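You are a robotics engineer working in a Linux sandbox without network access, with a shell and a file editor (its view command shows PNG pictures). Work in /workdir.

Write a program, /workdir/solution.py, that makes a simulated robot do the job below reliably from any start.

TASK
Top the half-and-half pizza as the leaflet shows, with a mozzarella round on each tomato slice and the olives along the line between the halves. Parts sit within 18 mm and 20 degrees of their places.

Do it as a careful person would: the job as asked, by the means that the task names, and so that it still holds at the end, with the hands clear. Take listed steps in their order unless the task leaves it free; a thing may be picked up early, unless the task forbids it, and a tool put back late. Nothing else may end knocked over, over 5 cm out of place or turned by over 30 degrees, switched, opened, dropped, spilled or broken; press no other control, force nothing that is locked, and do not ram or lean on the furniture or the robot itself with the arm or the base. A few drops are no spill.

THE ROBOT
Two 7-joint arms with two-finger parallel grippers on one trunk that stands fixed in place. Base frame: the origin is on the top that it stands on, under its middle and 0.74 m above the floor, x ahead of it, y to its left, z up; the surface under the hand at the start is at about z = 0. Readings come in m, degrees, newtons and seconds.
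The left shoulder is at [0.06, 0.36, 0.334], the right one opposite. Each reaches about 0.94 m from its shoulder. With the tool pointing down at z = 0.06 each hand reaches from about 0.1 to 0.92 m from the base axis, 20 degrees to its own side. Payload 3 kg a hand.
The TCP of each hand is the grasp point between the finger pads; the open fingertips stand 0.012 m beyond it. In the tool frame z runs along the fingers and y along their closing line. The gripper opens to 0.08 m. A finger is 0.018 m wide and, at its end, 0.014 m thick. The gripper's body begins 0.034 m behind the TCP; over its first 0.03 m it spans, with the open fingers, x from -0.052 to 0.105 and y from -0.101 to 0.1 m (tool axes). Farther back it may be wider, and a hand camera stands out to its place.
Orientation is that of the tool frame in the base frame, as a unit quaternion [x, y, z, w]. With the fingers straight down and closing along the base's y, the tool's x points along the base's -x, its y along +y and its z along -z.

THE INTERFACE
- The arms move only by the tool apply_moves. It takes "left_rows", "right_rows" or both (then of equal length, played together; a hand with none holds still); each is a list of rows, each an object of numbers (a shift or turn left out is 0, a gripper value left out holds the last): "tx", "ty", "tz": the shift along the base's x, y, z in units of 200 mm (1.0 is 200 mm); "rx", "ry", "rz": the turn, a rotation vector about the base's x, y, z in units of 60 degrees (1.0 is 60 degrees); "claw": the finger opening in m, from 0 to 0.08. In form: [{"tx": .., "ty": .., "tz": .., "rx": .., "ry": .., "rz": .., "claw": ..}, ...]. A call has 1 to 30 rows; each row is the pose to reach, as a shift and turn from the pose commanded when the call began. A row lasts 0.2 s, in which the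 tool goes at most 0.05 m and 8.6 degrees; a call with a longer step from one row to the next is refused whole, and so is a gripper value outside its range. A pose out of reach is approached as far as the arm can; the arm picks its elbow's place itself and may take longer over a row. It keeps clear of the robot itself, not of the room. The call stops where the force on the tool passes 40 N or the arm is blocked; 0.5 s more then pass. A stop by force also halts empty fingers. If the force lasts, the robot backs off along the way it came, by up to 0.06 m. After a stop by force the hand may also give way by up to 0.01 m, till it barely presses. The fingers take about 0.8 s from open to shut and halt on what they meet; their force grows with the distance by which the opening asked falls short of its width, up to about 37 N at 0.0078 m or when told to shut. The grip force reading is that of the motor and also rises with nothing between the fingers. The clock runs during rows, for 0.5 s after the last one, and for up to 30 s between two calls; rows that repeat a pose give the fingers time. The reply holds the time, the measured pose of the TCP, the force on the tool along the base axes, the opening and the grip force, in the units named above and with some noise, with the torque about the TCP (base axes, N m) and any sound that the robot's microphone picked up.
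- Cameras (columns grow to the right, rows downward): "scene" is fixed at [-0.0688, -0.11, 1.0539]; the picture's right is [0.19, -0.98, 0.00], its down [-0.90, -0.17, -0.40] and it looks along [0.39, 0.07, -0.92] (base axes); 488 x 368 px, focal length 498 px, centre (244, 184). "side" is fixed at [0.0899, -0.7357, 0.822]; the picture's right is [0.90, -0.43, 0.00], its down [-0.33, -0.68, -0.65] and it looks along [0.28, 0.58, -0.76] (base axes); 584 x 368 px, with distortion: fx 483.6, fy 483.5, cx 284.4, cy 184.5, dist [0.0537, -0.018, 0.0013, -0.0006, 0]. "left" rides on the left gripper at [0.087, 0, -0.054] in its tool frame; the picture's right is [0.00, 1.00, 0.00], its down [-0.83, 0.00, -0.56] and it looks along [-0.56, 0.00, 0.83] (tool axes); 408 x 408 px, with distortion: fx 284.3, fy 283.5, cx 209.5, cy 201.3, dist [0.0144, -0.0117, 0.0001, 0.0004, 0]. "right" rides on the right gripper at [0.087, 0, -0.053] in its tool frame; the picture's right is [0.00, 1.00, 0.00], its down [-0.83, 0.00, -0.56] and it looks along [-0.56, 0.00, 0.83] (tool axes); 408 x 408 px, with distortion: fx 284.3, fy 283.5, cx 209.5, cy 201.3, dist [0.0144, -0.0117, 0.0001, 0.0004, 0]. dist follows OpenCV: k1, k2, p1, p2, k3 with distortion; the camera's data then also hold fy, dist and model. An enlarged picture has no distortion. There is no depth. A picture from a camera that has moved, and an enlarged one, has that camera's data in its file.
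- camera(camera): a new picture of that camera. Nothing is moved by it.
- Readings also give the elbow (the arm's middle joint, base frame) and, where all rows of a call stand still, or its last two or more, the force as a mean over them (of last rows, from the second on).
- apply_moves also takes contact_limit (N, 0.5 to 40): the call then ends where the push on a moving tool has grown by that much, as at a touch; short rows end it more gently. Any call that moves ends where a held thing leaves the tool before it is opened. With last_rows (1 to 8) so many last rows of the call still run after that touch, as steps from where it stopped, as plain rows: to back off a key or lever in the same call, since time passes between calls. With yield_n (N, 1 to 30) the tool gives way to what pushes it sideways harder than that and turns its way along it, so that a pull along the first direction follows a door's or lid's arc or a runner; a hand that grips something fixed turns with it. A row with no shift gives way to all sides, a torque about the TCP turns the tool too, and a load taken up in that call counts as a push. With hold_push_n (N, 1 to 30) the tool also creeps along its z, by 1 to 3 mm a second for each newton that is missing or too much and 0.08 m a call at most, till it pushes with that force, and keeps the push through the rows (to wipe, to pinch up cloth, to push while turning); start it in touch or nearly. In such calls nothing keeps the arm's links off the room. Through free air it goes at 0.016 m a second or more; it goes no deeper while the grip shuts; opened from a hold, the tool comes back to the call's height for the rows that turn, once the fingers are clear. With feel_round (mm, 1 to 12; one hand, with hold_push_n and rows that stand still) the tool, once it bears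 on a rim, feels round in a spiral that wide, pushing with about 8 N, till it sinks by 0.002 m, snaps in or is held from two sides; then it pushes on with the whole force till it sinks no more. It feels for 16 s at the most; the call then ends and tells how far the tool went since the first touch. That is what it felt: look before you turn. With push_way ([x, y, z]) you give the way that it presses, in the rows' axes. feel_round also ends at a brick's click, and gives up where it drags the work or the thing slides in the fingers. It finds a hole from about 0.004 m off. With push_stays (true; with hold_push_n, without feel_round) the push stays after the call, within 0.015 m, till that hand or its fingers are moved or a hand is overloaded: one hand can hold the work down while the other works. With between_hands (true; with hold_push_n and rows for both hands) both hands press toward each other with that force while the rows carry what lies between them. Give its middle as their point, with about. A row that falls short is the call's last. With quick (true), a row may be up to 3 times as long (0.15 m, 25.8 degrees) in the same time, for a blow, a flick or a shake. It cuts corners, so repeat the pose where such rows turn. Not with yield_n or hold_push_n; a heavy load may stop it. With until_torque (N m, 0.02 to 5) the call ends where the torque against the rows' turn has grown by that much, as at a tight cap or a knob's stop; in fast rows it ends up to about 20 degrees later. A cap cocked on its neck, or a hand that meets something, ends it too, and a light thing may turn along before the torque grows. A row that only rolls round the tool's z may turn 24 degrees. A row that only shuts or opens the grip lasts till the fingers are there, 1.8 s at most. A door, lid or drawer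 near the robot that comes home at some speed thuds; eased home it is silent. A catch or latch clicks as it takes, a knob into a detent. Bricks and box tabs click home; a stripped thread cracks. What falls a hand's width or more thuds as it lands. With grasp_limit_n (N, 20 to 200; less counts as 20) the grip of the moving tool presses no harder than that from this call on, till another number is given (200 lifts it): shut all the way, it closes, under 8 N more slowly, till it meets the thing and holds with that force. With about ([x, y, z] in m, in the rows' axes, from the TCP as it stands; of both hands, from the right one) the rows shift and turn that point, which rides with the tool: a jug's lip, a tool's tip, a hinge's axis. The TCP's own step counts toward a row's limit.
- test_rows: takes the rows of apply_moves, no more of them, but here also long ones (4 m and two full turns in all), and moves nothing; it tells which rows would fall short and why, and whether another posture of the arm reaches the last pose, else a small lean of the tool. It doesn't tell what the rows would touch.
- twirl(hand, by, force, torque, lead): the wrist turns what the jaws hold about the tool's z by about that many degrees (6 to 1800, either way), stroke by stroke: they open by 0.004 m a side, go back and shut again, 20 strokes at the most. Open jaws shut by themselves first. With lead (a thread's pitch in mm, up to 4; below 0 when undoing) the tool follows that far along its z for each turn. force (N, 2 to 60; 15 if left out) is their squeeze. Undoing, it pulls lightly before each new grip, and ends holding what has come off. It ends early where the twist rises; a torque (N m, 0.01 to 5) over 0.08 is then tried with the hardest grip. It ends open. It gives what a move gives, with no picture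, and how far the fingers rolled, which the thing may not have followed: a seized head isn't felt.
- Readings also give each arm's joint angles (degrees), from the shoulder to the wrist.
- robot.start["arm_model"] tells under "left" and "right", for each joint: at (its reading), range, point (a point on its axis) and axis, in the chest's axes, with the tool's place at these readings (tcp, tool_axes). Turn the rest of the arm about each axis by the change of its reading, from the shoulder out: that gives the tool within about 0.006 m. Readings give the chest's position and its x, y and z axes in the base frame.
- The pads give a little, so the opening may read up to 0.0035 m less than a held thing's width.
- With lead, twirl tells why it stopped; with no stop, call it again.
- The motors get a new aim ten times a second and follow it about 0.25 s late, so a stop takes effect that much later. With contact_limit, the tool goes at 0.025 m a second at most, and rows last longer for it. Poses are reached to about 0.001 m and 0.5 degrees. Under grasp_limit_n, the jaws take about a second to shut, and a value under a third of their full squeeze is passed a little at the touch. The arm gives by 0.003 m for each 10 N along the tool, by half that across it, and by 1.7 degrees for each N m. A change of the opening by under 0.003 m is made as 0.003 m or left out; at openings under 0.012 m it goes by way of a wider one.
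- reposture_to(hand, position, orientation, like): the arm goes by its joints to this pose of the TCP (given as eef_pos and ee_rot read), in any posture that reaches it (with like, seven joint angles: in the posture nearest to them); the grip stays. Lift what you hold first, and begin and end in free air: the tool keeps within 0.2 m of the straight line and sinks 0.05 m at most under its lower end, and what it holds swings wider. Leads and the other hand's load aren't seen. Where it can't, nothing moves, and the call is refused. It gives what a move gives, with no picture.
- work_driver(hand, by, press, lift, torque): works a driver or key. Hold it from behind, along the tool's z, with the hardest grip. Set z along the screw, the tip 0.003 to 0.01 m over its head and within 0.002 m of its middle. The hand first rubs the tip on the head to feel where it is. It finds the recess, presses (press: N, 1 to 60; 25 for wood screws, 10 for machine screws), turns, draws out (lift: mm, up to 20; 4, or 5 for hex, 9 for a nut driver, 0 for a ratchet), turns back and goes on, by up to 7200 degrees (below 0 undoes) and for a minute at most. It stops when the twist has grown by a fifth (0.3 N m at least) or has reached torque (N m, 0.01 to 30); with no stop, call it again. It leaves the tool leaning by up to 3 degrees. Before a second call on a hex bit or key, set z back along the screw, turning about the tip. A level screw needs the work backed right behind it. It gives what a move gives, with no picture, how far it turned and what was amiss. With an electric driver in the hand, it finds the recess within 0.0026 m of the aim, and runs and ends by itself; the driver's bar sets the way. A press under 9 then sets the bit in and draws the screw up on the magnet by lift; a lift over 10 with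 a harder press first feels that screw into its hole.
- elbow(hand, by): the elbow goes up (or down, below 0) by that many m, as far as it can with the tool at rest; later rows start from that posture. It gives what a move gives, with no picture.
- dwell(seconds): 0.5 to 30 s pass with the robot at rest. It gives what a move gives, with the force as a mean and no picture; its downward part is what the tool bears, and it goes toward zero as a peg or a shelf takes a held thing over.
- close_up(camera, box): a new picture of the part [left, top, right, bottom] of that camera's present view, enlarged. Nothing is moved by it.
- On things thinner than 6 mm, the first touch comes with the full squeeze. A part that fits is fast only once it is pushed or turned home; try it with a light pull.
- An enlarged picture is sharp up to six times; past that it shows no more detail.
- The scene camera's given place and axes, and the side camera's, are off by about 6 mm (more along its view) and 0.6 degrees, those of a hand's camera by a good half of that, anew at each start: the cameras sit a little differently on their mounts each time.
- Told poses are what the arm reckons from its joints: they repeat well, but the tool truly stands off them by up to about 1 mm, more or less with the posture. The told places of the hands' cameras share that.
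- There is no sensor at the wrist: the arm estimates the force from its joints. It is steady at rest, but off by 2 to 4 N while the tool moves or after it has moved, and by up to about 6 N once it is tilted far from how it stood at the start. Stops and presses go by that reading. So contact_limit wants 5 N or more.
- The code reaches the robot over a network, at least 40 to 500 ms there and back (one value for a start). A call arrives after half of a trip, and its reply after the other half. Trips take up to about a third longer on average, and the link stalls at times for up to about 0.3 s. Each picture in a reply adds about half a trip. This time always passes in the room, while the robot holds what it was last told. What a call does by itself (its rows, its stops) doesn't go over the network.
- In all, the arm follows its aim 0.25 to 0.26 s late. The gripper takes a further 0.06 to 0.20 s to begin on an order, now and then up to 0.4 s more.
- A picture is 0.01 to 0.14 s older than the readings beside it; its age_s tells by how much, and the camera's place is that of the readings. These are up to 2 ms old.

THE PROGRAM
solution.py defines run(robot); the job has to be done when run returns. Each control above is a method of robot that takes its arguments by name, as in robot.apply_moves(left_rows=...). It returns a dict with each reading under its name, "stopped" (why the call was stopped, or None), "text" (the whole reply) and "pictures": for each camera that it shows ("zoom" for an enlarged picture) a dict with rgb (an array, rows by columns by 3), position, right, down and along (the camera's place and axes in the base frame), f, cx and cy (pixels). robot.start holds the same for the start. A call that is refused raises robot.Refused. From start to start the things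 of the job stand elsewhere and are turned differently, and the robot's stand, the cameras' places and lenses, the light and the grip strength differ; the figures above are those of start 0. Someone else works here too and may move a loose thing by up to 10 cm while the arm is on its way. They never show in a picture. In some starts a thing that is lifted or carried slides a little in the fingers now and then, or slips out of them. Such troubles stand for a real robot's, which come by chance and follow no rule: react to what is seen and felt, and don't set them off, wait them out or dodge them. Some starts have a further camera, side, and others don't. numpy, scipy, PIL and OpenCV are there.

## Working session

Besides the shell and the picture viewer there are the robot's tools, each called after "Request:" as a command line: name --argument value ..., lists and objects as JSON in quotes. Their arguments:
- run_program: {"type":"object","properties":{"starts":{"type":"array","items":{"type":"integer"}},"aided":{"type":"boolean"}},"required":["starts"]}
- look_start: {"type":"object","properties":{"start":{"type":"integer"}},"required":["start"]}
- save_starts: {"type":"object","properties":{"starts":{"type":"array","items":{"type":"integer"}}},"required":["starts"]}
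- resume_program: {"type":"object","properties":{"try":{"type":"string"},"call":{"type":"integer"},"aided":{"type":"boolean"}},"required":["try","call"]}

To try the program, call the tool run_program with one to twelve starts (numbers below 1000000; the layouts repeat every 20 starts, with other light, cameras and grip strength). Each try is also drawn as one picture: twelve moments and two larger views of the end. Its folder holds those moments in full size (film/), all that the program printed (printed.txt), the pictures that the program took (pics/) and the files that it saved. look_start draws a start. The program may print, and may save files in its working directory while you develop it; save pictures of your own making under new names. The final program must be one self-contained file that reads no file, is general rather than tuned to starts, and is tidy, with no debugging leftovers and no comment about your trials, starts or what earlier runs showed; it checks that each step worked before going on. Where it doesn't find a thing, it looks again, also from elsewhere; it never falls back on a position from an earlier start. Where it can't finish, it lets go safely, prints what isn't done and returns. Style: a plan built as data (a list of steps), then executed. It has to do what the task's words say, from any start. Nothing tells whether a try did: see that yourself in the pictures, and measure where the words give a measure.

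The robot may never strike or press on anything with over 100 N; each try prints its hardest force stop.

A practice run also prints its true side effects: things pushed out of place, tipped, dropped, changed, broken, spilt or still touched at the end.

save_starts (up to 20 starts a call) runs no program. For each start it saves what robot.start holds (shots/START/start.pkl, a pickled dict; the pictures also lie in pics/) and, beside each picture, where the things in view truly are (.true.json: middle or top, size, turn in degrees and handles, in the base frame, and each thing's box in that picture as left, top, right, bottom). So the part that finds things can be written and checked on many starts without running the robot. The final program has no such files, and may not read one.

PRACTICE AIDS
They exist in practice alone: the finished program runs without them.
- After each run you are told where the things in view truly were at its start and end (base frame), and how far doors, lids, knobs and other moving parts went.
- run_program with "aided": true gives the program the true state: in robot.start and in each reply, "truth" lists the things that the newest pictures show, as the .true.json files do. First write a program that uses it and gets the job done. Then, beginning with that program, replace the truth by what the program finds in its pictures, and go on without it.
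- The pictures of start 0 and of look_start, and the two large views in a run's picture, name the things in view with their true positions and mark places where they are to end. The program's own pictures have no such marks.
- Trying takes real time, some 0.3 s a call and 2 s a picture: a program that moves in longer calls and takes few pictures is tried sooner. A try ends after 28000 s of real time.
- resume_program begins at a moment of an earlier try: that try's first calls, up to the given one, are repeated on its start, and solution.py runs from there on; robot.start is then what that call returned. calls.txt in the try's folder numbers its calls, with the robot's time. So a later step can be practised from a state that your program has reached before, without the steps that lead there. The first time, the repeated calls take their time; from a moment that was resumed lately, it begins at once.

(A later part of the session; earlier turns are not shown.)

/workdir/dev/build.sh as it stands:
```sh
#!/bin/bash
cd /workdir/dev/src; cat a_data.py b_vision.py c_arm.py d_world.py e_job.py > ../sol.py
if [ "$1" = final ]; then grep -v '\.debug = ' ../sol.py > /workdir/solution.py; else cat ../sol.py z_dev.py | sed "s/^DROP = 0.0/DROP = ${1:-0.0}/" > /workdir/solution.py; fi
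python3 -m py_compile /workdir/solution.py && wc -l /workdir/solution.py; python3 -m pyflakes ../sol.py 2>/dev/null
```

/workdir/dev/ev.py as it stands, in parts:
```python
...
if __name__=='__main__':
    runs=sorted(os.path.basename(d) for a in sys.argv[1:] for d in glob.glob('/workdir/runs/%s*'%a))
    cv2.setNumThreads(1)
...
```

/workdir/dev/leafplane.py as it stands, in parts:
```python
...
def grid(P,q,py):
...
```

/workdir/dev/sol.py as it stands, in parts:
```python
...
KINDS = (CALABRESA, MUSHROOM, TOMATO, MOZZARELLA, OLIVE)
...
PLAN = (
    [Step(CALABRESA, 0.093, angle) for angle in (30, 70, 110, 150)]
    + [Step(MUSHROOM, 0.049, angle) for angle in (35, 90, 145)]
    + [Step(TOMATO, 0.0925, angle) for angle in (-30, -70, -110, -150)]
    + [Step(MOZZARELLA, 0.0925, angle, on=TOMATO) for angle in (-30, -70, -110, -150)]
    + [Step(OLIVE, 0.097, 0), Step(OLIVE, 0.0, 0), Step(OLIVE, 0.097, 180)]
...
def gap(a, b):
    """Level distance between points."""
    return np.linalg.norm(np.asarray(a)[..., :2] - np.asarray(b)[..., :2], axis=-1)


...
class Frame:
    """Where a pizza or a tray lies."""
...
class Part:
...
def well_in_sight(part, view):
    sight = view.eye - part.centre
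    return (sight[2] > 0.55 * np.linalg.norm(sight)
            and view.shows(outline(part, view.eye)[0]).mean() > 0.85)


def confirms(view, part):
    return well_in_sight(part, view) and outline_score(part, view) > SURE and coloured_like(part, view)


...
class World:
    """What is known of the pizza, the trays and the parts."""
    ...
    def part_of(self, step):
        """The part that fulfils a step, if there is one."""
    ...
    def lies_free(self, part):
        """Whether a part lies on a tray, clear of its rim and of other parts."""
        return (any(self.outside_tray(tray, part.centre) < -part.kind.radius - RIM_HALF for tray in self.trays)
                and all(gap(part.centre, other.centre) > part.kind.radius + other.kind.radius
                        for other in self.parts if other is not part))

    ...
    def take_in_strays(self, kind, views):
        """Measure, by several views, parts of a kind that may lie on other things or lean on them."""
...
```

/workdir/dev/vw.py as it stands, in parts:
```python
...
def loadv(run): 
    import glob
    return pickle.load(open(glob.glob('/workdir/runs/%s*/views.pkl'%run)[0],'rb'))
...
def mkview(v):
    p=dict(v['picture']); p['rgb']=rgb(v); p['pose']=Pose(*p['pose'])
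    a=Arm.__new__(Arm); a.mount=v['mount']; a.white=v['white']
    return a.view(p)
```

```bash
cd /workdir/runs; grep -n -B8 -A6 'STOP\|did not come' 021_start12/log.txt | cut -c1-200; echo ------; grep -n -B8 -A10 'did not come' 021_start28/log.txt | cut -c1-200; echo; sed -n '286,294p;404,416p' 021_start12/calls.txt | cut -c1-260
```

```text
69-  force 0.40 width 45.3 z 17.0
70-  force 0.40 width 45.3 z 64.1
71-  held True 0.59 True [0.5 0.8 -0.4]
72-  laid turn -55 [('[0.1 0.2 0.0]', 0.69, 'err[0.9 0.7 0.5] tilt 0')] pz [1.9 -0.2] 0.76
73-STEP tomato slice at 92 mm, -70 degrees call 281 t 380
74-  grip right r 0.386 turn -45 tilt 0 clear 6.0 tests 39
75-  sight [446.3 -362.1 8.5] 0.88 err[1.3 0.9 -0.5] tilt 0
76-  sight [446.4 -362.0 8.5] 0.82 err[1.4 1.0 -0.5] tilt 0
77:  STOP call 291 stopped in row 1 (right hand): the held thing left the tool; the commanded pose is now the measured one
78-  force 0.85 width 44.4 z 17.4
79-  force 0.80 width 44.4 z 63.9
80-  held True 0.54 True [-0.7 -0.5 0.7]
81-  laid turn 55 [('[0.3 -0.1 0.0]', 0.72, 'err[0.3 0.1 0.5] tilt 0')] pz [2.6 1.1] 0.35
82-STEP tomato slice at 92 mm, -110 degrees call 302 t 408
83-  grip right r 0.328 turn -45 tilt 0 clear 6.9 tests 42
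--
114-  laid turn -0 [('[-1.0 0.5 0.0]', 0.64, 'err[0.4 0.2 0.0] tilt 0')] pz [0.7 0.2] 0.64
115-STEP mozzarella round at 92 mm, -110 degrees call 397 t 537
116-  grip right r 0.329 turn 0 tilt 0 clear 18.4 tests 54
117-  sight [385.1 -306.7 10.0] 0.87 err[1.1 0.3 0.0] tilt 0
118-  sight [385.1 -306.6 10.0] 0.84 err[1.1 0.4 0.0] tilt 0
119-  force 0.60 width 29.4 z 17.4
120-  force 0.10 width 29.4 z 64.0
121-  held False 0.11 True [-4.5 -0.1 -2.0]
122:  MISHAP call 414 the mozzarella round did not come along
123-  force 0.10 width 29.4 z 64.0
124-  held False 0.17 True [-2.5 1.9 -2.7]
125-  LOOKAT mozz [385 -306] True 423
126-STEP mozzarella round at 92 mm, -110 degrees call 423 t 564
127-  grip right r 0.329 turn -20 tilt 0 clear 17.2 tests 57
128-  sight [384.2 -305.9 10.0] 0.88 err[0.2 1.1 0.0] tilt 0
------
3-pizza [379.0 -90.0] -0.5 placed - - - - - - - - - - - - - - - - - - loose cala4 mush3 toma4 mozz4 oliv3 all 18
4-STEP calabresa slice at 93 mm, 30 degrees call 61 t 102
5-  grip left r 0.353 turn 0 tilt 0 clear 8.9 tests 13
6-  sight [410.9 316.6 8.5] 0.79 err[-1.1 -0.4 -0.5] tilt 0
7-  sight [410.2 316.5 8.5] 0.71 err[-1.8 -0.5 -0.5] tilt 0
8-  force 0.30 width 39.1 z 18.0
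9-  force 0.00 width 39.1 z 63.4
10-  held False 0.18 True [-1.7 0.8 1.0]
11:  MISHAP call 81 the calabresa slice did not come along
12-  force 0.00 width 39.1 z 63.4
13-  held False 0.20 True [-0.3 1.3 -1.0]
14-  LOOKAT cala [410 317] True 90
15-STEP calabresa slice at 93 mm, 30 degrees call 90 t 141
16-  grip left r 0.352 turn 20 tilt 0 clear 10.7 tests 16
17-  sight [410.4 315.8 8.5] 0.81 err[-0.6 -0.2 -0.5] tilt 0
18-  sight [409.5 315.6 8.5] 0.74 err[-1.5 -0.4 -0.5] tilt 0
19-  force 0.50 width 39.1 z 17.7
20-  force 0.70 width 39.1 z 64.0
21-  held True 0.48 True [-1.0 -0.9 0.6]

286 385.3 s camera
287 388.7 s apply_moves
288 388.8 s camera
289 391.1 s apply_moves
290 392.0 s apply_moves
291 393.1 s apply_moves
292 394.2 s dwell
293 395.8 s apply_moves
294 396.9 s dwell
404 545.3 s camera
405 547.7 s apply_moves
406 548.5 s apply_moves
407 549.8 s apply_moves
408 550.8 s dwell
409 552.4 s apply_moves
410 553.5 s dwell
411 554.5 s dwell
412 555.6 s dwell
413 556.7 s dwell
414 556.8 s camera
415 558.0 s dwell
416 559.0 s dwell
```

```bash
cd /workdir/runs; for s in 16 20 37; do grep -n -B5 -A6 'STOP' 021_start$s/log.txt | cut -c1-200; echo ---; done; sed -n '72,83p' 021_start28/calls.txt | cut -c1-260
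```

```text
86-STEP tomato slice at 92 mm, -150 degrees call 306 t 412
87-  grip right r 0.257 turn 50 tilt 35 clear 4.0 tests 43
88-  sight [312.7 -400.9 8.5] 0.93 err[-0.3 0.1 -0.5] tilt 0
89-  sight [312.6 -400.7 8.5] 0.93 err[-0.4 0.3 -0.5] tilt 0
90-  force 0.10 width 44.5 z 20.4
91:  STOP call 324 stopped in row 1 (right hand): the held thing left the tool; the commanded pose is now the measured one
92-  force 0.50 width 43.9 z 20.3
93-  force 0.50 width 43.9 z 67.0
94-  held True 0.85 True [-2.0 0.6 1.4]
95-  laid turn -40 [('[-0.1 0.4 0.0]', 0.91, 'err[-0.2 0.4 0.5] tilt 0')] pz [1.3 -0.4] 0.52
96-STEP mozzarella round at 92 mm, -30 degrees call 342 t 457
97-  grip right r 0.437 turn 0 tilt 0 clear 20.4 tests 46
---
28-STEP calabresa slice at 93 mm, 150 degrees call 134 t 189
29-  grip left r 0.197 turn 0 tilt 30 clear 7.9 tests 22
30-  sight [241.2 283.9 8.5] 0.86 err[0.2 -0.1 -0.5] tilt 0
31-  sight [241.0 284.0 8.5] 0.83 err[0.0 0.0 -0.5] tilt 0
32-  force 0.10 width 38.9 z 20.8
33:  STOP call 152 stopped in row 1 (left hand): the held thing left the tool; the commanded pose is now the measured one
34-  force 1.15 width 38.0 z 20.7
35-  force 1.00 width 38.0 z 66.6
36-  held True 0.70 True [-3.6 1.6 1.9]
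37-  laid turn -5 [('[1.5 1.2 0.0]', 0.75, 'err[0.7 1.2 0.5] tilt 0')] pz [-0.4 0.6] 0.65
38-STEP mushroom cap at 49 mm, 35 degrees call 164 t 230
39-  grip left r 0.387 turn 0 tilt 0 clear 8.3 tests 25
---
29-STEP calabresa slice at 93 mm, 150 degrees call 152 t 205
30-  grip left r 0.217 turn 10 tilt 30 clear 6.0 tests 22
31-  sight [241.8 242.5 8.5] 0.87 err[-0.2 -0.5 -0.5] tilt 0
32-  sight [241.9 242.9 8.5] 0.84 err[-0.1 -0.1 -0.5] tilt 0
33-  force 0.20 width 39.1 z 20.0
34:  STOP call 170 stopped in row 1 (left hand): the held thing left the tool; the commanded pose is now the measured one
35-  force 0.60 width 38.2 z 19.9
36-  force 0.40 width 38.2 z 66.3
37-  held True 0.72 True [-3.3 0.9 0.5]
38-  laid turn -10 [('[1.1 -0.0 0.0]', 0.73, 'err[-0.2 0.3 0.5] tilt 0')] pz [-0.8 0.3] 0.67
39-STEP mushroom cap at 49 mm, 35 degrees call 184 t 246
40-  grip left r 0.395 turn 0 tilt 0 clear 18.5 tests 25
---
72 120.8 s dwell
73 122.1 s dwell
74 123.4 s dwell
75 124.7 s dwell
76 126.5 s apply_moves
77 127.8 s dwell
78 129.1 s dwell
79 130.4 s dwell
80 131.7 s dwell
81 132.0 s camera
82 133.5 s dwell
83 134.8 s dwell
```

```bash
cd /workdir; cat > solution.py <<'EOF'
import numpy as np
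def run(robot):
    s = 'right' if robot.start['right_gripper_width'] < 0.042 and robot.start['right_eef_pos'][2] < 0.03 else 'left'
    def show(r):
        t = robot.camera(camera=s).get('truth') or []
        p = np.array(r[s+'_eef_pos'])
        t = min(t, key=lambda t: np.linalg.norm(np.array(t['centre'])[:2]-p[:2]))
        print('z %.1f F %.2f w %.1f part %s tilt %s stop %s' % (p[2]*1000, r[s+'_grip_force'], r[s+'_gripper_width']*1000, t['centre'], t.get('tilt'), r['stopped']))
    for i in range(3): show(robot.dwell(seconds=0.5))
    for i in range(6):
        show(robot.apply_moves(**{s+'_rows': [{'tz': 0.04}]}))
EOF
```

```text
(no output)
```

Request:
resume_program --try "021_start28" --call 75 --aided true

```text
start 28: the program ran to its end; ended at 139 s after 18 calls; force stops 0; side effects: meio calabresa is still touched; picture: runs/022_start28/film.png
truly, at the start (base frame, m): calabresa slice middle [0.229, 0.267, 0.009], turned -156.0 degrees; calabresa slice middle [0.292, 0.284, 0.009], turned -95.0 degrees; calabresa slice middle [0.35, 0.298, 0.009], turned -80.0 degrees; calabresa slice middle [0.412, 0.317, 0.009], turned -109.0 degrees; mushroom cap middle [0.277, 0.178, 0.012], turned -145.0 degrees; mushroom cap middle [0.348, 0.195, 0.012], turned 28.0 degrees; mushroom cap middle [0.412, 0.212, 0.012], turned 45.0 degrees; tomato slice middle [0.322, -0.47, 0.009], turned 144.0 degrees; tomato slice middle [0.382, -0.458, 0.009], turned -150.0 degrees; tomato slice middle [0.44, -0.448, 0.009], turned -73.0 degrees; tomato slice middle [0.503, -0.439, 0.009], turned -100.0 degrees; mozzarella round middle [0.311, -0.409, 0.01], turned -59.0 degrees; mozzarella round middle [0.373, -0.4, 0.01], turned -140.0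 degrees; mozzarella round middle [0.434, -0.39, 0.01], turned 82.0 degrees; mozzarella round middle [0.495, -0.38, 0.01], turned 11.0 degrees; black olive middle [0.333, -0.351, 0.014], turned -122.0 degrees
truly, at the end (base frame, m): calabresa slice middle [0.229, 0.267, 0.009], turned -156.0 degrees; calabresa slice middle [0.292, 0.284, 0.009], turned -95.0 degrees; calabresa slice middle [0.35, 0.298, 0.009], turned -80.0 degrees; calabresa slice middle [0.411, 0.316, 0.055], turned -110.0 degrees; mushroom cap middle [0.277, 0.178, 0.012], turned -145.0 degrees; mushroom cap middle [0.348, 0.195, 0.012], turned 28.0 degrees; mushroom cap middle [0.412, 0.212, 0.012], turned 45.0 degrees; tomato slice middle [0.322, -0.47, 0.009], turned 144.0 degrees; tomato slice middle [0.382, -0.458, 0.009], turned -150.0 degrees; tomato slice middle [0.44, -0.448, 0.009], turned -73.0 degrees; tomato slice middle [0.503, -0.439, 0.009], turned -100.0 degrees; mozzarella round middle [0.311, -0.409, 0.01], turned -59.0 degrees; mozzarella round middle [0.373, -0.4, 0.01], turned -140.0 degrees; mozzarella round middle [0.434, -0.39, 0.01], turned 82.0 degrees; mozzarella round middle [0.495, -0.38, 0.01], turned 11.0 degrees; black olive middle [0.333, -0.351, 0.014], turned -122.0 degrees
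z 17.8 F 0.10 w 39.1 part [0.412, 0.316, 0.009] tilt 0 stop None
z 17.8 F 0.30 w 39.1 part [0.412, 0.316, 0.009] tilt 0 stop None
z 17.8 F 0.10 w 39.1 part [0.412, 0.316, 0.009] tilt 0 stop None
z 25.3 F 0.40 w 39.1 part [0.412, 0.316, 0.015] tilt 2 stop None
z 33.8 F 0.20 w 39.1 part [0.411, 0.316, 0.023] tilt 2 stop None
z 41.5 F 0.40 w 39.1 part [0.412, 0.316, 0.031] tilt 2 stop None
z 49.4 F 0.00 w 39.1 part [0.411, 0.317, 0.039] tilt 2 stop None
z 57.2 F 0.60 w 39.1 part [0.411, 0.316, 0.047] tilt 2 stop None
z 65.8 F 0.20 w 39.1 part [0.411, 0.316, 0.055] tilt 2 stop None
```

Request:
resume_program --try "021_start12" --call 408 --aided true

```text
start 12: the program ran to its end; ended at 560 s after 18 calls; force stops 0; side effects: none; picture: runs/023_start12/film.png
truly, at the start (base frame, m): calabresa slice middle [0.275, 0.37, 0.009], turned -166.0 degrees; calabresa slice middle [0.34, 0.376, 0.009], turned -105.0 degrees; calabresa slice middle [0.399, 0.38, 0.009], turned -90.0 degrees; calabresa slice middle [0.463, 0.388, 0.009], turned -119.0 degrees; mushroom cap middle [0.308, 0.274, 0.012], turned -155.0 degrees; mushroom cap middle [0.38, 0.279, 0.012], turned 18.0 degrees; mushroom cap middle [0.446, 0.284, 0.012], turned 36.0 degrees; tomato slice middle [0.325, -0.371, 0.009], turned 137.0 degrees; tomato slice middle [0.386, -0.366, 0.009], turned -157.0 degrees; tomato slice middle [0.445, -0.363, 0.009], turned -80.0 degrees; tomato slice middle [0.509, -0.362, 0.009], turned -107.0 degrees; mozzarella round middle [0.321, -0.309, 0.01], turned -65.0 degrees; mozzarella round middle [0.384, -0.307, 0.01], turned -147.0 degrees; mozzarella round middle [0.446, -0.305, 0.01], turned 75.0 degrees; mozzarella round middle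 [0.508, -0.302, 0.01], turned 4.0 degrees; black olive middle [0.35, -0.254, 0.014], turned -129.0 degrees
truly, at the end (base frame, m): calabresa slice middle [0.3, 0.057, 0.026], turned 140.0 degrees; calabresa slice middle [0.349, 0.098, 0.026], turned -155.0 degrees; calabresa slice middle [0.411, 0.097, 0.026], turned 175.0 degrees; calabresa slice middle [0.461, 0.057, 0.026], turned -110.0 degrees; mushroom cap middle [0.38, 0.06, 0.029], turned 141.0 degrees; mushroom cap middle [0.42, 0.039, 0.029], turned 36.0 degrees; mushroom cap middle [0.34, 0.039, 0.029], turned 27.0 degrees; tomato slice middle [0.298, -0.034, 0.026], turned 108.0 degrees; tomato slice middle [0.346, -0.075, 0.026], turned -56.0 degrees; tomato slice middle [0.41, -0.076, 0.026], turned 59.0 degrees; tomato slice middle [0.458, -0.036, 0.026], turned -177.0 degrees; mozzarella round middle [0.321, -0.309, 0.01], turned -65.0 degrees; mozzarella round middle [0.384, -0.307, 0.01], turned -145.0 degrees; mozzarella round middle [0.409, -0.075, 0.037], turned 106.0 degrees; mozzarella round middle [0.459, -0.036, 0.037], turned 36.0 degrees; black olive middle [0.35, -0.254, 0.014], turned -129.0 degrees
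z 17.1 F 0.20 w 29.4 part [0.384, -0.307, 0.01] tilt 0 stop None
z 17.1 F 0.20 w 29.4 part [0.384, -0.307, 0.01] tilt 0 stop None
z 17.1 F 0.30 w 29.4 part [0.384, -0.307, 0.01] tilt 0 stop None
z 25.2 F 0.10 w 29.4 part [0.384, -0.307, 0.01] tilt 0 stop None
z 33.6 F 0.10 w 29.4 part [0.384, -0.307, 0.01] tilt 0 stop None
z 41.0 F 0.00 w 29.4 part [0.384, -0.307, 0.01] tilt 0 stop None
z 49.5 F 0.00 w 29.4 part [0.384, -0.307, 0.01] tilt 0 stop None
z 57.7 F 0.10 w 29.4 part [0.384, -0.307, 0.01] tilt 0 stop None
z 65.6 F 0.00 w 29.4 part [0.384, -0.307, 0.01] tilt 0 stop None
```

```bash
cd /workdir/dev; cat > fw.py <<'EOF'
import glob,re,sys,numpy as np
import matplotlib; matplotlib.use('Agg'); import matplotlib.pyplot as plt
D={}
for d in sorted(sum([glob.glob('/workdir/runs/%s*'%a) for a in sys.argv[1:]],[])):
    try: L=open(d+'/log.txt').read().split('\n')
    except Exception: continue
    for l in L:
        if l.startswith('STEP'): k=l[5:9]
        if l.startswith('  force'):
            p=l.split(); D.setdefault(k,[]).append((float(p[3]),float(p[1]),float(p[5])))
fig,ax=plt.subplots(1,5,figsize=(18,4))
for a,(k,v) in zip(ax,D.items()):
    v=np.array(v); lo=v[:,2]<45
    a.plot(v[lo,0]+np.random.uniform(-.04,.04,lo.sum()),v[lo,1],'b.',ms=4); a.plot(v[~lo,0]+np.random.uniform(-.04,.04,(~lo).sum()),v[~lo,1],'r.',ms=4); a.set_title(k); a.grid()
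plt.tight_layout(); plt.savefig('fw.png',dpi=80)
EOF
python3 fw.py 018 019 021
```

```text
Traceback (most recent call last):
  File "/workdir/dev/fw.py", line 2, in <module>
    import matplotlib; matplotlib.use('Agg'); import matplotlib.pyplot as plt
    ^^^^^^^^^^^^^^^^^
ModuleNotFoundError: No module named 'matplotlib'
```

View /workdir/dev/fw.png

```text
The path /workdir/dev/fw.png does not exist. Please provide a valid path.
```

```bash
cd /workdir/dev; cat > fw.py <<'EOF'
import glob,re,sys,numpy as np
D={}
for d in sorted(sum([glob.glob('/workdir/runs/%s*'%a) for a in sys.argv[1:]],[])):
    try: L=open(d+'/log.txt').read().split('\n')
    except Exception: continue
    for l in L:
        if l.startswith('STEP'): k=l[5:9]
        if l.startswith('  force'):
            p=l.split(); D.setdefault(k,[]).append((float(p[3]),float(p[1]),float(p[5])))
for k,v in D.items():
    v=np.array(v); print(k)
    b=np.round(v[:,0]/0.2)*0.2
    print('  '+' | '.join('%.1f: %.2f±%.2f n%d'%(w,v[b==w,1].mean(),v[b==w,1].std(),(b==w).sum()) for w in np.unique(b)))
EOF
python3 fw.py 018 019 021
```

```text
cala
  37.6: 0.82±0.15 n3 | 37.8: 0.57±0.08 n2 | 38.0: 0.81±0.27 n4 | 38.2: 0.61±0.19 n14 | 38.4: 0.62±0.23 n38 | 38.6: 0.60±0.23 n21 | 38.8: 0.76±0.44 n29 | 39.0: 0.40±0.21 n7 | 39.2: 0.49±0.27 n64 | 39.4: 0.73±0.06 n3
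mush
  27.6: 1.11±0.18 n17 | 27.8: 1.20±0.36 n18 | 28.0: 1.32±0.47 n40 | 28.2: 0.78±0.48 n17 | 28.4: 0.87±0.39 n38 | 28.6: 0.60±0.10 n2
toma
  43.6: 0.60±0.26 n6 | 43.8: 0.50±0.07 n4 | 44.0: 0.57±0.08 n2 | 44.2: 0.57±0.23 n16 | 44.4: 0.56±0.25 n47 | 44.6: 0.60±0.24 n24 | 44.8: 0.52±0.22 n27 | 45.0: 0.20±0.10 n2 | 45.2: 0.57±0.31 n41 | 45.4: 0.59±0.19 n6 | 45.6: 0.71±0.26 n6
mozz
  28.8: 1.30±0.56 n11 | 29.0: 1.30±0.38 n22 | 29.2: 1.28±0.51 n64 | 29.4: 0.78±0.33 n36 | 29.6: 0.80±0.31 n38 | 29.8: 0.77±0.08 n2
oliv
  18.0: 1.53±0.32 n5 | 18.2: 1.48±0.22 n2 | 18.4: 0.89±0.35 n7 | 18.6: 0.93±0.37 n10 | 18.8: 1.35±0.76 n18 | 19.0: 1.87±0.74 n7 | 19.2: 1.45±0.80 n51 | 19.4: 1.54±0.40 n12 | 19.6: 0.97±0.34 n27 | 19.8: 0.88±0.12 n2
```

```bash
cd /workdir/dev; cat vw.py; for s in 8 9 10; do echo == $s; grep -A1 'STRAY' ../runs/020_start$s/log.txt | grep -v '^--' | paste - - | grep -v 'STRAY \[\] true \[\]' | cut -c1-230 | awk '{k=$0; sub(/[0-9]+$/,"",k); if(!(k in seen)){seen[k]=1; print}}' | head -28; done
```

```text
import pickle, cv2, numpy as np, sys
sys.path.insert(0,'/workdir/dev')
import sol
from sol import *
def loadv(run): 
    import glob
    return pickle.load(open(glob.glob('/workdir/runs/%s*/views.pkl'%run)[0],'rb'))
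def rgb(v): return cv2.imdecode(v['picture']['rgb'],1)
def mkview(v):
    p=dict(v['picture']); p['rgb']=rgb(v); p['pose']=Pose(*p['pose'])
    a=Arm.__new__(Arm); a.mount=v['mount']; a.white=v['white']
    return a.view(p)
== 8
  STRAY [('[425 73 9]', 14, 0.78, 'err[-0.1 0.1 -3.2] tilt 23')] true []	  LOOKAT cala [422 53] True 129
  STRAY [('[381 149 17]', 6, 0.86, 'err[-0.9 0.8 -0.4] tilt 0')] true []	  LOOKAT cala [382 130] True 188
  STRAY [('[376 91 4]', 0, 0.82, 'err[-0.5 1.4 -0.5] tilt 0')] true []	  LOOKAT cala [373 74] True 222
  STRAY [('[361 165 12]', 0, 0.82, 'err[-0.3 0.6 0.0] tilt 0')] true []	  LOOKAT mush [365 148] True 333
  STRAY [('[513 -363 8]', 0, 0.86, 'err[1.7 -2.1 -8.5] tilt 22')] true []	  LOOKAT toma [512 -341] True 432
  STRAY [('[492 -226 4]', 0, 0.81, 'err[1.2 -0.1 -6.5] tilt 17')] true []	  LOOKAT toma [489 -204] True 472
  STRAY [('[492 -226 4]', 0, 0.82, 'err[0.9 -0.2 -6.5] tilt 17')] true []	  LOOKAT toma [494 -227] True 519
  STRAY [('[471 -174 32]', 18, 0.67, 'err[0.0 -0.7 -0.0] tilt 17')] true []	  LOOKAT mozz [463 -148] True 664
  STRAY [('[471 -172 31]', 14, 0.67, 'err[0.9 -0.7 0.3] tilt 16'), ('[446 -168 35]', 63, 0.37, 'err[5.0 -0.1 -0.6] tilt 90')] true [('[441 -168 36]', 90)]	  LOOKAT mozz [462 -162] True 713
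  STRAY [('[471 -171 31]', 15, 0.71, 'err[1.0 -1.1 0.3] tilt 16'), ('[454 -197 34]', 21, 0.6, 'err[-0.1 -2.2 0.1] tilt 23'), ('[445 -167 35]', 62, 0.44, 'err[4.5 0.3 -0.9] tilt 90')] true [('[441 -167 36]', 90)]	  LOOKAT mozz [457
  STRAY [] true [('[454 -195 34]', 23), ('[441 -167 36]', 90), ('[470 -170 31]', 16)]	  LOOKAT mozz [279 241] False 798
  STRAY [('[469 228 26]', 66, 0.89, 'err?'), ('[484 219 6]', 69, 0.86, 'err?')] true [('[454 -195 34]', 23), ('[441 -167 36]', 90), ('[470 -170 31]', 16)]	  LOOKAT mozz [439 241] False 811
  STRAY [('[469 228 26]', 66, 0.89, 'err?'), ('[484 219 6]', 69, 0.86, 'err?'), ('[547 -459 16]', 48, 0.7, 'err?')] true [('[454 -195 34]', 23), ('[441 -167 36]', 90), ('[470 -170 31]', 16)]	  LOOKAT mozz [279 -419] True 831
  STRAY [('[474 250 28]', 90, 0.63, 'err?')] true [('[454 -195 34]', 23), ('[441 -167 36]', 90), ('[470 -170 31]', 16)]	  LOOKAT mozz [472 227] False 881
  STRAY [('[384 83 30]', 38, 0.86, 'err?'), ('[488 211 -11]', 90, 0.75, 'err?'), ('[477 246 16]', 90, 0.63, 'err?')] true [('[454 -195 34]', 23), ('[441 -167 36]', 90), ('[470 -170 31]', 16)]	  LOOKAT mozz [472 228] True 893
  STRAY [('[384 83 30]', 38, 0.86, 'err?'), ('[421 363 19]', 58, 0.54, 'err?'), ('[489 213 -11]', 90, 0.5, 'err?')] true [('[454 -195 34]', 23), ('[441 -167 36]', 90), ('[470 -170 31]', 16)]	  LOOKAT mozz [477 246] True 918
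  STRAY [('[487 212 2]', 90, 0.9, 'err?'), ('[384 83 30]', 38, 0.86, 'err?'), ('[456 348 -6]', 90, 0.77, 'err?')] true [('[454 -195 34]', 23), ('[441 -167 36]', 90), ('[470 -170 31]', 16)]	  LOOKAT mozz [479 248] True 938
  STRAY [('[456 348 -6]', 90, 0.77, 'err?'), ('[422 363 19]', 58, 0.42, 'err?')] true [('[454 -195 34]', 23), ('[441 -167 36]', 90), ('[470 -170 31]', 16)]	  LOOKAT mozz [384 83] False 958
  STRAY [('[498 218 -62]', 90, 0.75, 'err?'), ('[362 358 19]', 90, 0.67, 'err?'), ('[405 368 14]', 90, 0.59, 'err?')] true [('[454 -195 34]', 23), ('[441 -167 36]', 90), ('[470 -170 31]', 16)]	  LOOKAT mozz [456 348] True 975
  STRAY [('[452 358 3]', 90, 0.74, 'err?'), ('[477 253 16]', 90, 0.47, 'err?'), ('[495 224 -62]', 90, 0.42, 'err?')] true [('[454 -195 34]', 23), ('[441 -167 36]', 90), ('[470 -170 31]', 16)]	  LOOKAT mozz [475 252] True 998
  STRAY [('[488 210 -6]', 90, 0.91, 'err?'), ('[454 347 2]', 90, 0.74, 'err?'), ('[475 260 16]', 90, 0.48, 'err?')] true [('[454 -195 34]', 23), ('[441 -167 36]', 90), ('[470 -170 31]', 16)]	  LOOKAT mozz [477 253] True 1018
  STRAY [('[380 -195 32]', 0, 0.69, 'err?')] true []	  LOOKAT oliv [404 -169] True 1081
  STRAY [('[381 -191 32]', 0, 0.41, 'err?')] true []	  LOOKAT oliv [439 -19] True 1202
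  STRAY [('[381 -192 32]', 0, 0.46, 'err?')] true []	  LOOKAT oliv [439 -19] True 1297
  STRAY [('[381 -191 32]', 0, 0.38, 'err?')] true []	  LOOKAT oliv [439 -19] True 1392
  STRAY [('[381 -193 32]', 0, 0.44, 'err?')] true []	  LOOKAT oliv [439 -19] True 1487
  STRAY [('[381 -192 32]', 0, 0.45, 'err?')] true []	  LOOKAT oliv [439 -19] True 1582
  STRAY [('[380 -193 32]', 0, 0.44, 'err?')] true []	  LOOKAT oliv [439 -19] True 1677
== 9
  STRAY [('[468 161 16]', 7, 0.74, 'err[-0.6 0.1 -0.6] tilt 0')] true []	  LOOKAT cala [472 146] True 96
  STRAY [('[420 125 13]', 25, 0.75, 'err[-0.8 -0.0 -0.4] tilt 25')] true []	  LOOKAT cala [422 109] True 168
  STRAY [('[412 11 26]', 0, 0.72, 'err[-1.1 0.5 0.5] tilt 0')] true []	  LOOKAT cala [411 -4] True 223
  STRAY [('[346 74 12]', 23, 0.69, 'err[-0.4 1.0 0.0] tilt 25')] true []	  LOOKAT cala [341 50] True 346
  STRAY [('[499 -226 6]', 0, 0.78, 'err[0.8 0.2 0.0] tilt 180')] true []	  LOOKAT mozz [469 -178] True 577
  STRAY [('[407 -241 22]', 0, 0.69, 'err?')] true []	  LOOKAT oliv [409 -224] True 725
  STRAY [('[313 -71 32]', 0, 0.79, 'err[-0.2 0.7 1.0] tilt 121')] true []	  LOOKAT oliv [294 -97] True 782
  STRAY [] true [('[313 -72 31]', 121)]	  LOOKAT oliv [279 241] False 804
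  STRAY [] true [('[313 -72 31]', 121)]	  LOOKAT oliv [439 241] False 817
  STRAY [] true [('[313 -72 31]', 121)]	  LOOKAT oliv [279 -419] False 837
  STRAY [] true [('[313 -72 31]', 121)]	  LOOKAT oliv [439 -419] False 850
  STRAY [('[312 -70 32]', 0, 0.56, 'err[-1.3 1.5 1.0] tilt 121')] true []	  LOOKAT oliv [279 -19] True 865
  STRAY [('[312 -70 32]', 0, 0.56, 'err[-1.3 1.6 1.0] tilt 121')] true []	  LOOKAT oliv [279 -19] True 948
  STRAY [('[312 -70 32]', 0, 0.58, 'err[-1.3 1.8 1.0] tilt 121')] true []	  LOOKAT oliv [279 -19] True 1031
  STRAY [('[312 -70 32]', 0, 0.55, 'err[-1.2 1.7 1.0] tilt 121')] true []	  LOOKAT oliv [279 -19] True 1114
  STRAY [('[311 -70 32]', 0, 0.57, 'err[-1.5 1.8 1.0] tilt 121')] true []	  LOOKAT oliv [279 -19] True 1197
  STRAY [('[312 -70 32]', 0, 0.56, 'err[-1.5 1.9 1.0] tilt 121')] true []	  LOOKAT oliv [279 -19] True 1280
  STRAY [('[313 -71 32]', 0, 0.8, 'err[-0.4 0.7 1.0] tilt 121')] true []	  LOOKAT oliv [283 -89] True 1307
  STRAY [] true [('[313 -72 31]', 121)]	  LOOKAT oliv [280 241] False 1341
  STRAY [] true [('[313 -72 31]', 121)]	  LOOKAT oliv [440 241] False 1354
  STRAY [] true [('[313 -72 31]', 121)]	  LOOKAT oliv [280 -419] False 1374
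  STRAY [] true [('[313 -72 31]', 121)]	  LOOKAT oliv [440 -419] False 1387
  STRAY [('[311 -70 32]', 0, 0.6, 'err[-1.6 2.2 1.0] tilt 121')] true []	  LOOKAT oliv [280 -19] True 1402
  STRAY [('[312 -70 32]', 0, 0.56, 'err[-1.4 2.1 1.0] tilt 121')] true []	  LOOKAT oliv [280 -19] True 1485
  STRAY [('[312 -70 32]', 0, 0.57, 'err[-1.4 1.9 1.0] tilt 121')] true []	  LOOKAT oliv [280 -19] True 1568
  STRAY [('[311 -70 32]', 0, 0.58, 'err[-1.6 1.9 1.0] tilt 121')] true []	  LOOKAT oliv [280 -19] True 1651
  STRAY [('[312 -70 32]', 0, 0.58, 'err[-1.3 2.0 1.0] tilt 121')] true []	  LOOKAT oliv [280 -19] True 1734
  STRAY [('[312 -70 32]', 0, 0.54, 'err[-1.5 2.0 1.0] tilt 121')] true []	  LOOKAT oliv [280 -19] True 1817
== 10
  STRAY [('[390 98 13]', 26, 0.79, 'err[0.2 -0.3 -0.2] tilt 25')] true []	  LOOKAT cala [399 82] True 168
  STRAY [('[353 114 17]', 4, 0.82, 'err[0.4 -1.0 -0.0] tilt 0')] true []	  LOOKAT cala [354 94] True 269
  STRAY [('[299 92 8]', 0, 0.77, 'err[0.2 -0.5 0.0] tilt 0')] true []	  LOOKAT mush [310 70] True 367
  STRAY [('[441 -313 8]', 0, 0.88, 'err[0.8 0.1 -6.5] tilt 17')] true []	  LOOKAT toma [444 -291] True 555
  STRAY [('[418 -273 6]', 0, 0.86, 'err[-0.4 -0.7 0.0] tilt 0')] true []	  LOOKAT mozz [405 -249] True 794
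  STRAY [('[487 -156 32]', 0, 0.61, 'err?')] true []	  LOOKAT oliv [490 -132] True 871
  STRAY [('[488 -155 32]', 0, 0.57, 'err?'), ('[449 -182 32]', 0, 0.46, 'err?')] true []	  LOOKAT oliv [480 -136] True 914
  STRAY [('[489 -153 32]', 0, 0.6, 'err?'), ('[449 -183 32]', 0, 0.54, 'err?')] true []	  LOOKAT oliv [449 -182] True 938
  STRAY [('[488 -153 32]', 0, 0.61, 'err?')] true []	  LOOKAT oliv [441 -160] True 1120
  STRAY [('[489 -153 32]', 0, 0.52, 'err?')] true []	  LOOKAT oliv [441 -160] True 1250
  STRAY [('[489 -153 32]', 0, 0.58, 'err?')] true []	  LOOKAT oliv [441 -160] True 1380
  STRAY [('[489 -153 32]', 0, 0.53, 'err?')] true []	  LOOKAT oliv [441 -160] True 1510
  STRAY [('[489 -153 32]', 0, 0.54, 'err?')] true []	  LOOKAT oliv [441 -160] True 1640
  STRAY [('[488 -153 32]', 0, 0.52, 'err?')] true []	  LOOKAT oliv [441 -160] True 1770
  STRAY [('[489 -153 32]', 0, 0.55, 'err?')] true []	  LOOKAT oliv [441 -160] True 1900
  STRAY [('[489 -153 32]', 0, 0.57, 'err?')] true []	  LOOKAT oliv [441 -160] True 2030
  STRAY [('[489 -154 32]', 0, 0.56, 'err?')] true []	  LOOKAT oliv [440 -160] True 2225
  STRAY [('[488 -154 35]', 0, 0.57, 'err?')] true []	  LOOKAT oliv [440 -160] True 2355
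  STRAY [('[489 -154 32]', 0, 0.59, 'err?')] true []	  LOOKAT oliv [440 -160] True 2485
  STRAY [('[489 -153 32]', 0, 0.56, 'err?')] true []	  LOOKAT oliv [440 -160] True 2745
  STRAY [('[487 -154 35]', 0, 0.57, 'err?')] true []	  LOOKAT oliv [440 -160] True 2875
  STRAY [('[489 -155 32]', 0, 0.53, 'err?')] true []	  LOOKAT oliv [283 -89] True 3029
  STRAY [('[489 -154 32]', 0, 0.61, 'err?')] true []	  LOOKAT oliv [440 -160] True 3159
  STRAY [('[489 -155 32]', 0, 0.54, 'err?')] true []	  LOOKAT oliv [282 -89] True 3963
```

```bash
cd /workdir/dev; nproc; cat > stray_ev.py <<'EOF'
import re,sys,glob,time
from vw import *
from multiprocessing import Pool
KN={k.name[:4]:k for k in KINDS}
def cases(run):
    L=open(glob.glob('/workdir/runs/%s*/log.txt'%run)[0]).read().split('\n'); V=loadv(run); out=[]; seen=set(); last=0
    for i,l in enumerate(L):
        m=re.match(r'  LOOKAT (\w+) \[(\S+) (\S+)\] \w+ (\d+)',l)
        if not m: continue
        n=int(m[4])
        if L[i-1].startswith('  STRAY'):
            key=(m[1],round(int(m[2])/4),round(int(m[3])/4))
            vs=[v for v in V if last<v['call']<=n and v['tag']=='visit'][-4:]
            if key not in seen and vs: seen.add(key); out.append((run,m[1],n,vs))
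        last=n
    return out
def world_of(v):
    w=World(Frame(*v['pizza'])); w.trays=[Frame(*t) for t in v['trays']]
    w.parts=[Part(KN[n[:4]],c,score=0.7,misses=m) for n,c,m in v['parts']]
    return w
def f(a): return '['+' '.join('%.0f'%(x*1000) for x in a)+']'
def one(c):
    cv2.setNumThreads(1)
    run,k,n,vs=c; kind=KN[k]; w=world_of(vs[-1]); views=[mkview(v) for v in vs]; t0=time.time()
    w.parts=[p for p in w.parts if p.kind is not kind or w.lies_free(p) or p in [w.part_of(s) for s in PLAN]]
    before=list(w.parts); w.take_in_strays(kind,views); tr=[t for t in vs[-1]['truth'] if kind.name in t['name']]
    o=[]
    for p in w.parts:
        if p in before: continue
        t=min(tr,key=lambda t:gap(t['centre'],p.centre)) if tr else None
        e=('err'+f(p.centre-t['centre'])+' true tilt %s'%t['tilt']) if t and gap(t['centre'],p.centre)<0.02 else '???'
        if e!='???' and w.lies_free(p): continue
        o.append('%s t%.0f s%.2f n%d %s'%(f(p.centre),p.tilt,p.score,sum(confirms(v,p) for v in views),e))
    miss=[f(t['centre'])+' %s'%t['tilt'] for t in tr if not any(p.kind is kind and gap(p.centre,t['centre'])<0.006 for p in w.parts) and any(well_in_sight(Part(kind,np.array(t['centre'])),v) for v in views)]
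    return '%s %s %d (%d views %.0fs): %s %s'%(run[-7:],k,n,len(vs),time.time()-t0,' | '.join(o),'MISSED %s'%miss if miss else '') if o or miss else None
if __name__=='__main__':
    C=sum([cases(r) for r in sys.argv[1:]],[]); print(len(C))
    with Pool() as p:
        for r in p.map(one,C,1):
            if r: print(r)
EOF
./build.sh >/dev/null; time python3 stray_ev.py 020_start8 020_start9 020_start10
```

```text
2
68
_start8 cala 129 (4 views 24s): [425 73 9] t14 s0.78 n4 err[-0 0 -3] true tilt 23 
_start8 cala 188 (4 views 25s): [381 149 17] t6 s0.86 n4 err[-1 1 -0] true tilt 0 | [383 149 8] t0 s0.79 n4 err[1 1 -8] true tilt 0 
_start8 cala 222 (4 views 25s): [411 -3 26] t0 s0.83 n2 err[-1 1 1] true tilt 0 | [376 91 4] t0 s0.82 n4 err[-1 1 -1] true tilt 0 
_start8 mush 333 (4 views 9s): [361 165 12] t0 s0.82 n4 err[-0 1 0] true tilt 0 
_start8 toma 432 (4 views 27s): [513 -363 8] t0 s0.86 n4 err[2 -2 -8] true tilt 22 
_start8 toma 472 (4 views 25s): [492 -226 4] t0 s0.81 n4 err[1 -0 -6] true tilt 17 
_start8 toma 519 (4 views 24s): [492 -226 4] t0 s0.82 n4 err[1 -0 -6] true tilt 17 
_start8 mozz 664 (4 views 11s): [471 -174 32] t18 s0.67 n4 err[0 -1 -0] true tilt 17 
_start8 mozz 713 (4 views 13s): [471 -172 31] t14 s0.67 n4 err[1 -1 0] true tilt 16 | [446 -168 35] t63 s0.37 n2 err[5 -0 -1] true tilt 90 
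_start8 mozz 750 (4 views 16s): [471 -171 31] t15 s0.71 n4 err[1 -1 0] true tilt 16 | [454 -197 34] t21 s0.60 n4 err[-0 -2 0] true tilt 23 | [445 -167 35] t62 s0.44 n2 err[4 0 -1] true tilt 90 
_start8 mozz 811 (4 views 26s): [469 228 26] t66 s0.89 n2 ??? | [484 219 6] t69 s0.86 n2 ??? 
_start8 mozz 831 (4 views 25s): [547 -459 16] t48 s0.70 n2 ??? 
_start8 mozz 881 (4 views 24s): [474 250 28] t90 s0.63 n2 ??? 
_start8 mozz 918 (4 views 26s): [421 363 19] t58 s0.54 n2 ??? 
_start8 mozz 938 (4 views 24s): [487 212 2] t90 s0.90 n3 ??? | [456 348 -6] t90 s0.77 n2 ??? 
_start8 mozz 975 (4 views 24s): [498 218 -62] t90 s0.75 n2 ??? | [362 358 19] t90 s0.67 n2 ??? | [405 368 14] t90 s0.59 n2 ??? | [336 354 -5] t90 s0.57 n2 ??? 
_start8 mozz 998 (4 views 24s): [452 358 3] t90 s0.74 n2 ??? 
_start8 oliv 1081 (4 views 6s): [380 -195 32] t0 s0.69 n4 ??? 
_start8 mozz 1894 (4 views 20s): [409 -172 37] t0 s0.84 n4 err[0 -1 0] true tilt 0 | [471 -171 31] t13 s0.72 n4 err[1 -1 0] true tilt 16 | [454 -197 34] t23 s0.61 n4 err[-0 -2 0] true tilt 23 | [440 -171 28] t49 s0.35 n2 err[-1 -4 -8] true tilt 90 
_start8 mozz 1906 (4 views 9s):  MISSED ['[441 -167 36] 90']
_start8 mozz 1918 (4 views 13s):  MISSED ['[454 -195 34] 23', '[441 -167 36] 90', '[470 -170 31] 16']
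_start8 mozz 1956 (4 views 19s): [409 -172 37] t0 s0.81 n4 err[0 -1 0] true tilt 0 | [471 -171 32] t12 s0.74 n4 err[1 -1 1] true tilt 16 | [454 -197 34] t21 s0.61 n4 err[-0 -2 0] true tilt 23 | [438 -169 36] t54 s0.39 n3 err[-3 -2 -0] true tilt 90 
_start8 mozz 1983 (4 views 19s): [409 -172 37] t0 s0.82 n4 err[0 -1 0] true tilt 0 | [471 -168 30] t12 s0.77 n3 err[1 0 -1] true tilt 14 | [454 -197 34] t21 s0.67 n4 err[-0 -2 -0] true tilt 22 | [438 -168 35] t40 s0.41 n3 err[-3 -1 -1] true tilt 90 
_start8 mozz 2150 (4 views 18s): [466 174 15] t90 s0.48 n2 ??? 
_start8 mozz 2232 (4 views 9s):  MISSED ['[436 -160 36] 90', '[467 -167 31] 14']
_start8 mozz 2947 (4 views 7s):  MISSED ['[436 -160 36] 90']
_start8 mozz 2959 (4 views 12s): [433 -161 39] t14 s0.34 n2 err[-3 -1 3] true tilt 90 MISSED ['[467 -167 31] 14']
_start9 cala 96 (4 views 23s): [468 161 16] t7 s0.74 n4 err[-1 0 -1] true tilt 0 | [470 161 4] t0 s0.67 n2 err[1 -0 -12] true tilt 0 
_start9 cala 168 (4 views 21s): [420 125 13] t25 s0.75 n4 err[-1 -0 -0] true tilt 25 | [421 125 4] t0 s0.73 n4 err[0 0 -8] true tilt 25 
_start9 cala 223 (4 views 24s): [412 11 26] t0 s0.72 n4 err[-1 1 1] true tilt 0 | [416 12 19] t30 s0.56 n3 err[3 2 -7] true tilt 0 
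_start9 cala 346 (4 views 24s): [346 74 12] t23 s0.69 n4 err[-0 1 0] true tilt 25 
_start9 mozz 577 (4 views 8s): [499 -226 6] t0 s0.78 n4 err[1 0 0] true tilt 180 
_start9 oliv 725 (4 views 11s): [407 -241 22] t0 s0.69 n4 ??? 
_start9 oliv 782 (4 views 7s): [313 -71 32] t0 s0.79 n4 err[-0 1 1] true tilt 121 
_start9 oliv 865 (4 views 6s): [312 -70 32] t0 s0.56 n4 err[-1 2 1] true tilt 121 
_start9 oliv 1307 (4 views 8s): [313 -71 32] t0 s0.80 n4 err[-0 1 1] true tilt 121 
start10 cala 168 (4 views 23s): [390 98 13] t26 s0.79 n4 err[0 -0 -0] true tilt 25 | [391 98 4] t0 s0.76 n4 err[1 -0 -8] true tilt 25 
start10 cala 269 (4 views 27s): [353 114 17] t4 s0.82 n4 err[0 -1 -0] true tilt 0 | [356 113 4] t0 s0.73 n2 err[3 -2 -12] true tilt 0 
start10 mush 367 (4 views 10s): [299 92 8] t0 s0.77 n4 err[0 -1 0] true tilt 0 
start10 toma 555 (4 views 24s): [441 -313 8] t0 s0.88 n4 err[1 0 -6] true tilt 17 | [461 -139 26] t0 s0.81 n2 err[-0 -2 1] true tilt 0 
start10 mozz 794 (4 views 11s): [418 -273 6] t0 s0.86 n4 err[-0 -1 0] true tilt 0 
start10 oliv 871 (4 views 7s): [487 -156 32] t0 s0.61 n4 ??? 
start10 oliv 914 (4 views 7s): [488 -155 32] t0 s0.57 n4 ??? | [449 -182 32] t0 s0.46 n4 ??? 
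start10 oliv 938 (4 views 7s): [489 -153 32] t0 s0.60 n4 ??? | [449 -183 32] t0 s0.54 n4 ??? 
start10 oliv 1120 (4 views 6s): [488 -153 32] t0 s0.61 n2 ??? 
real	7m56.849s
user	14m51.123s
sys	0m5.567s
```

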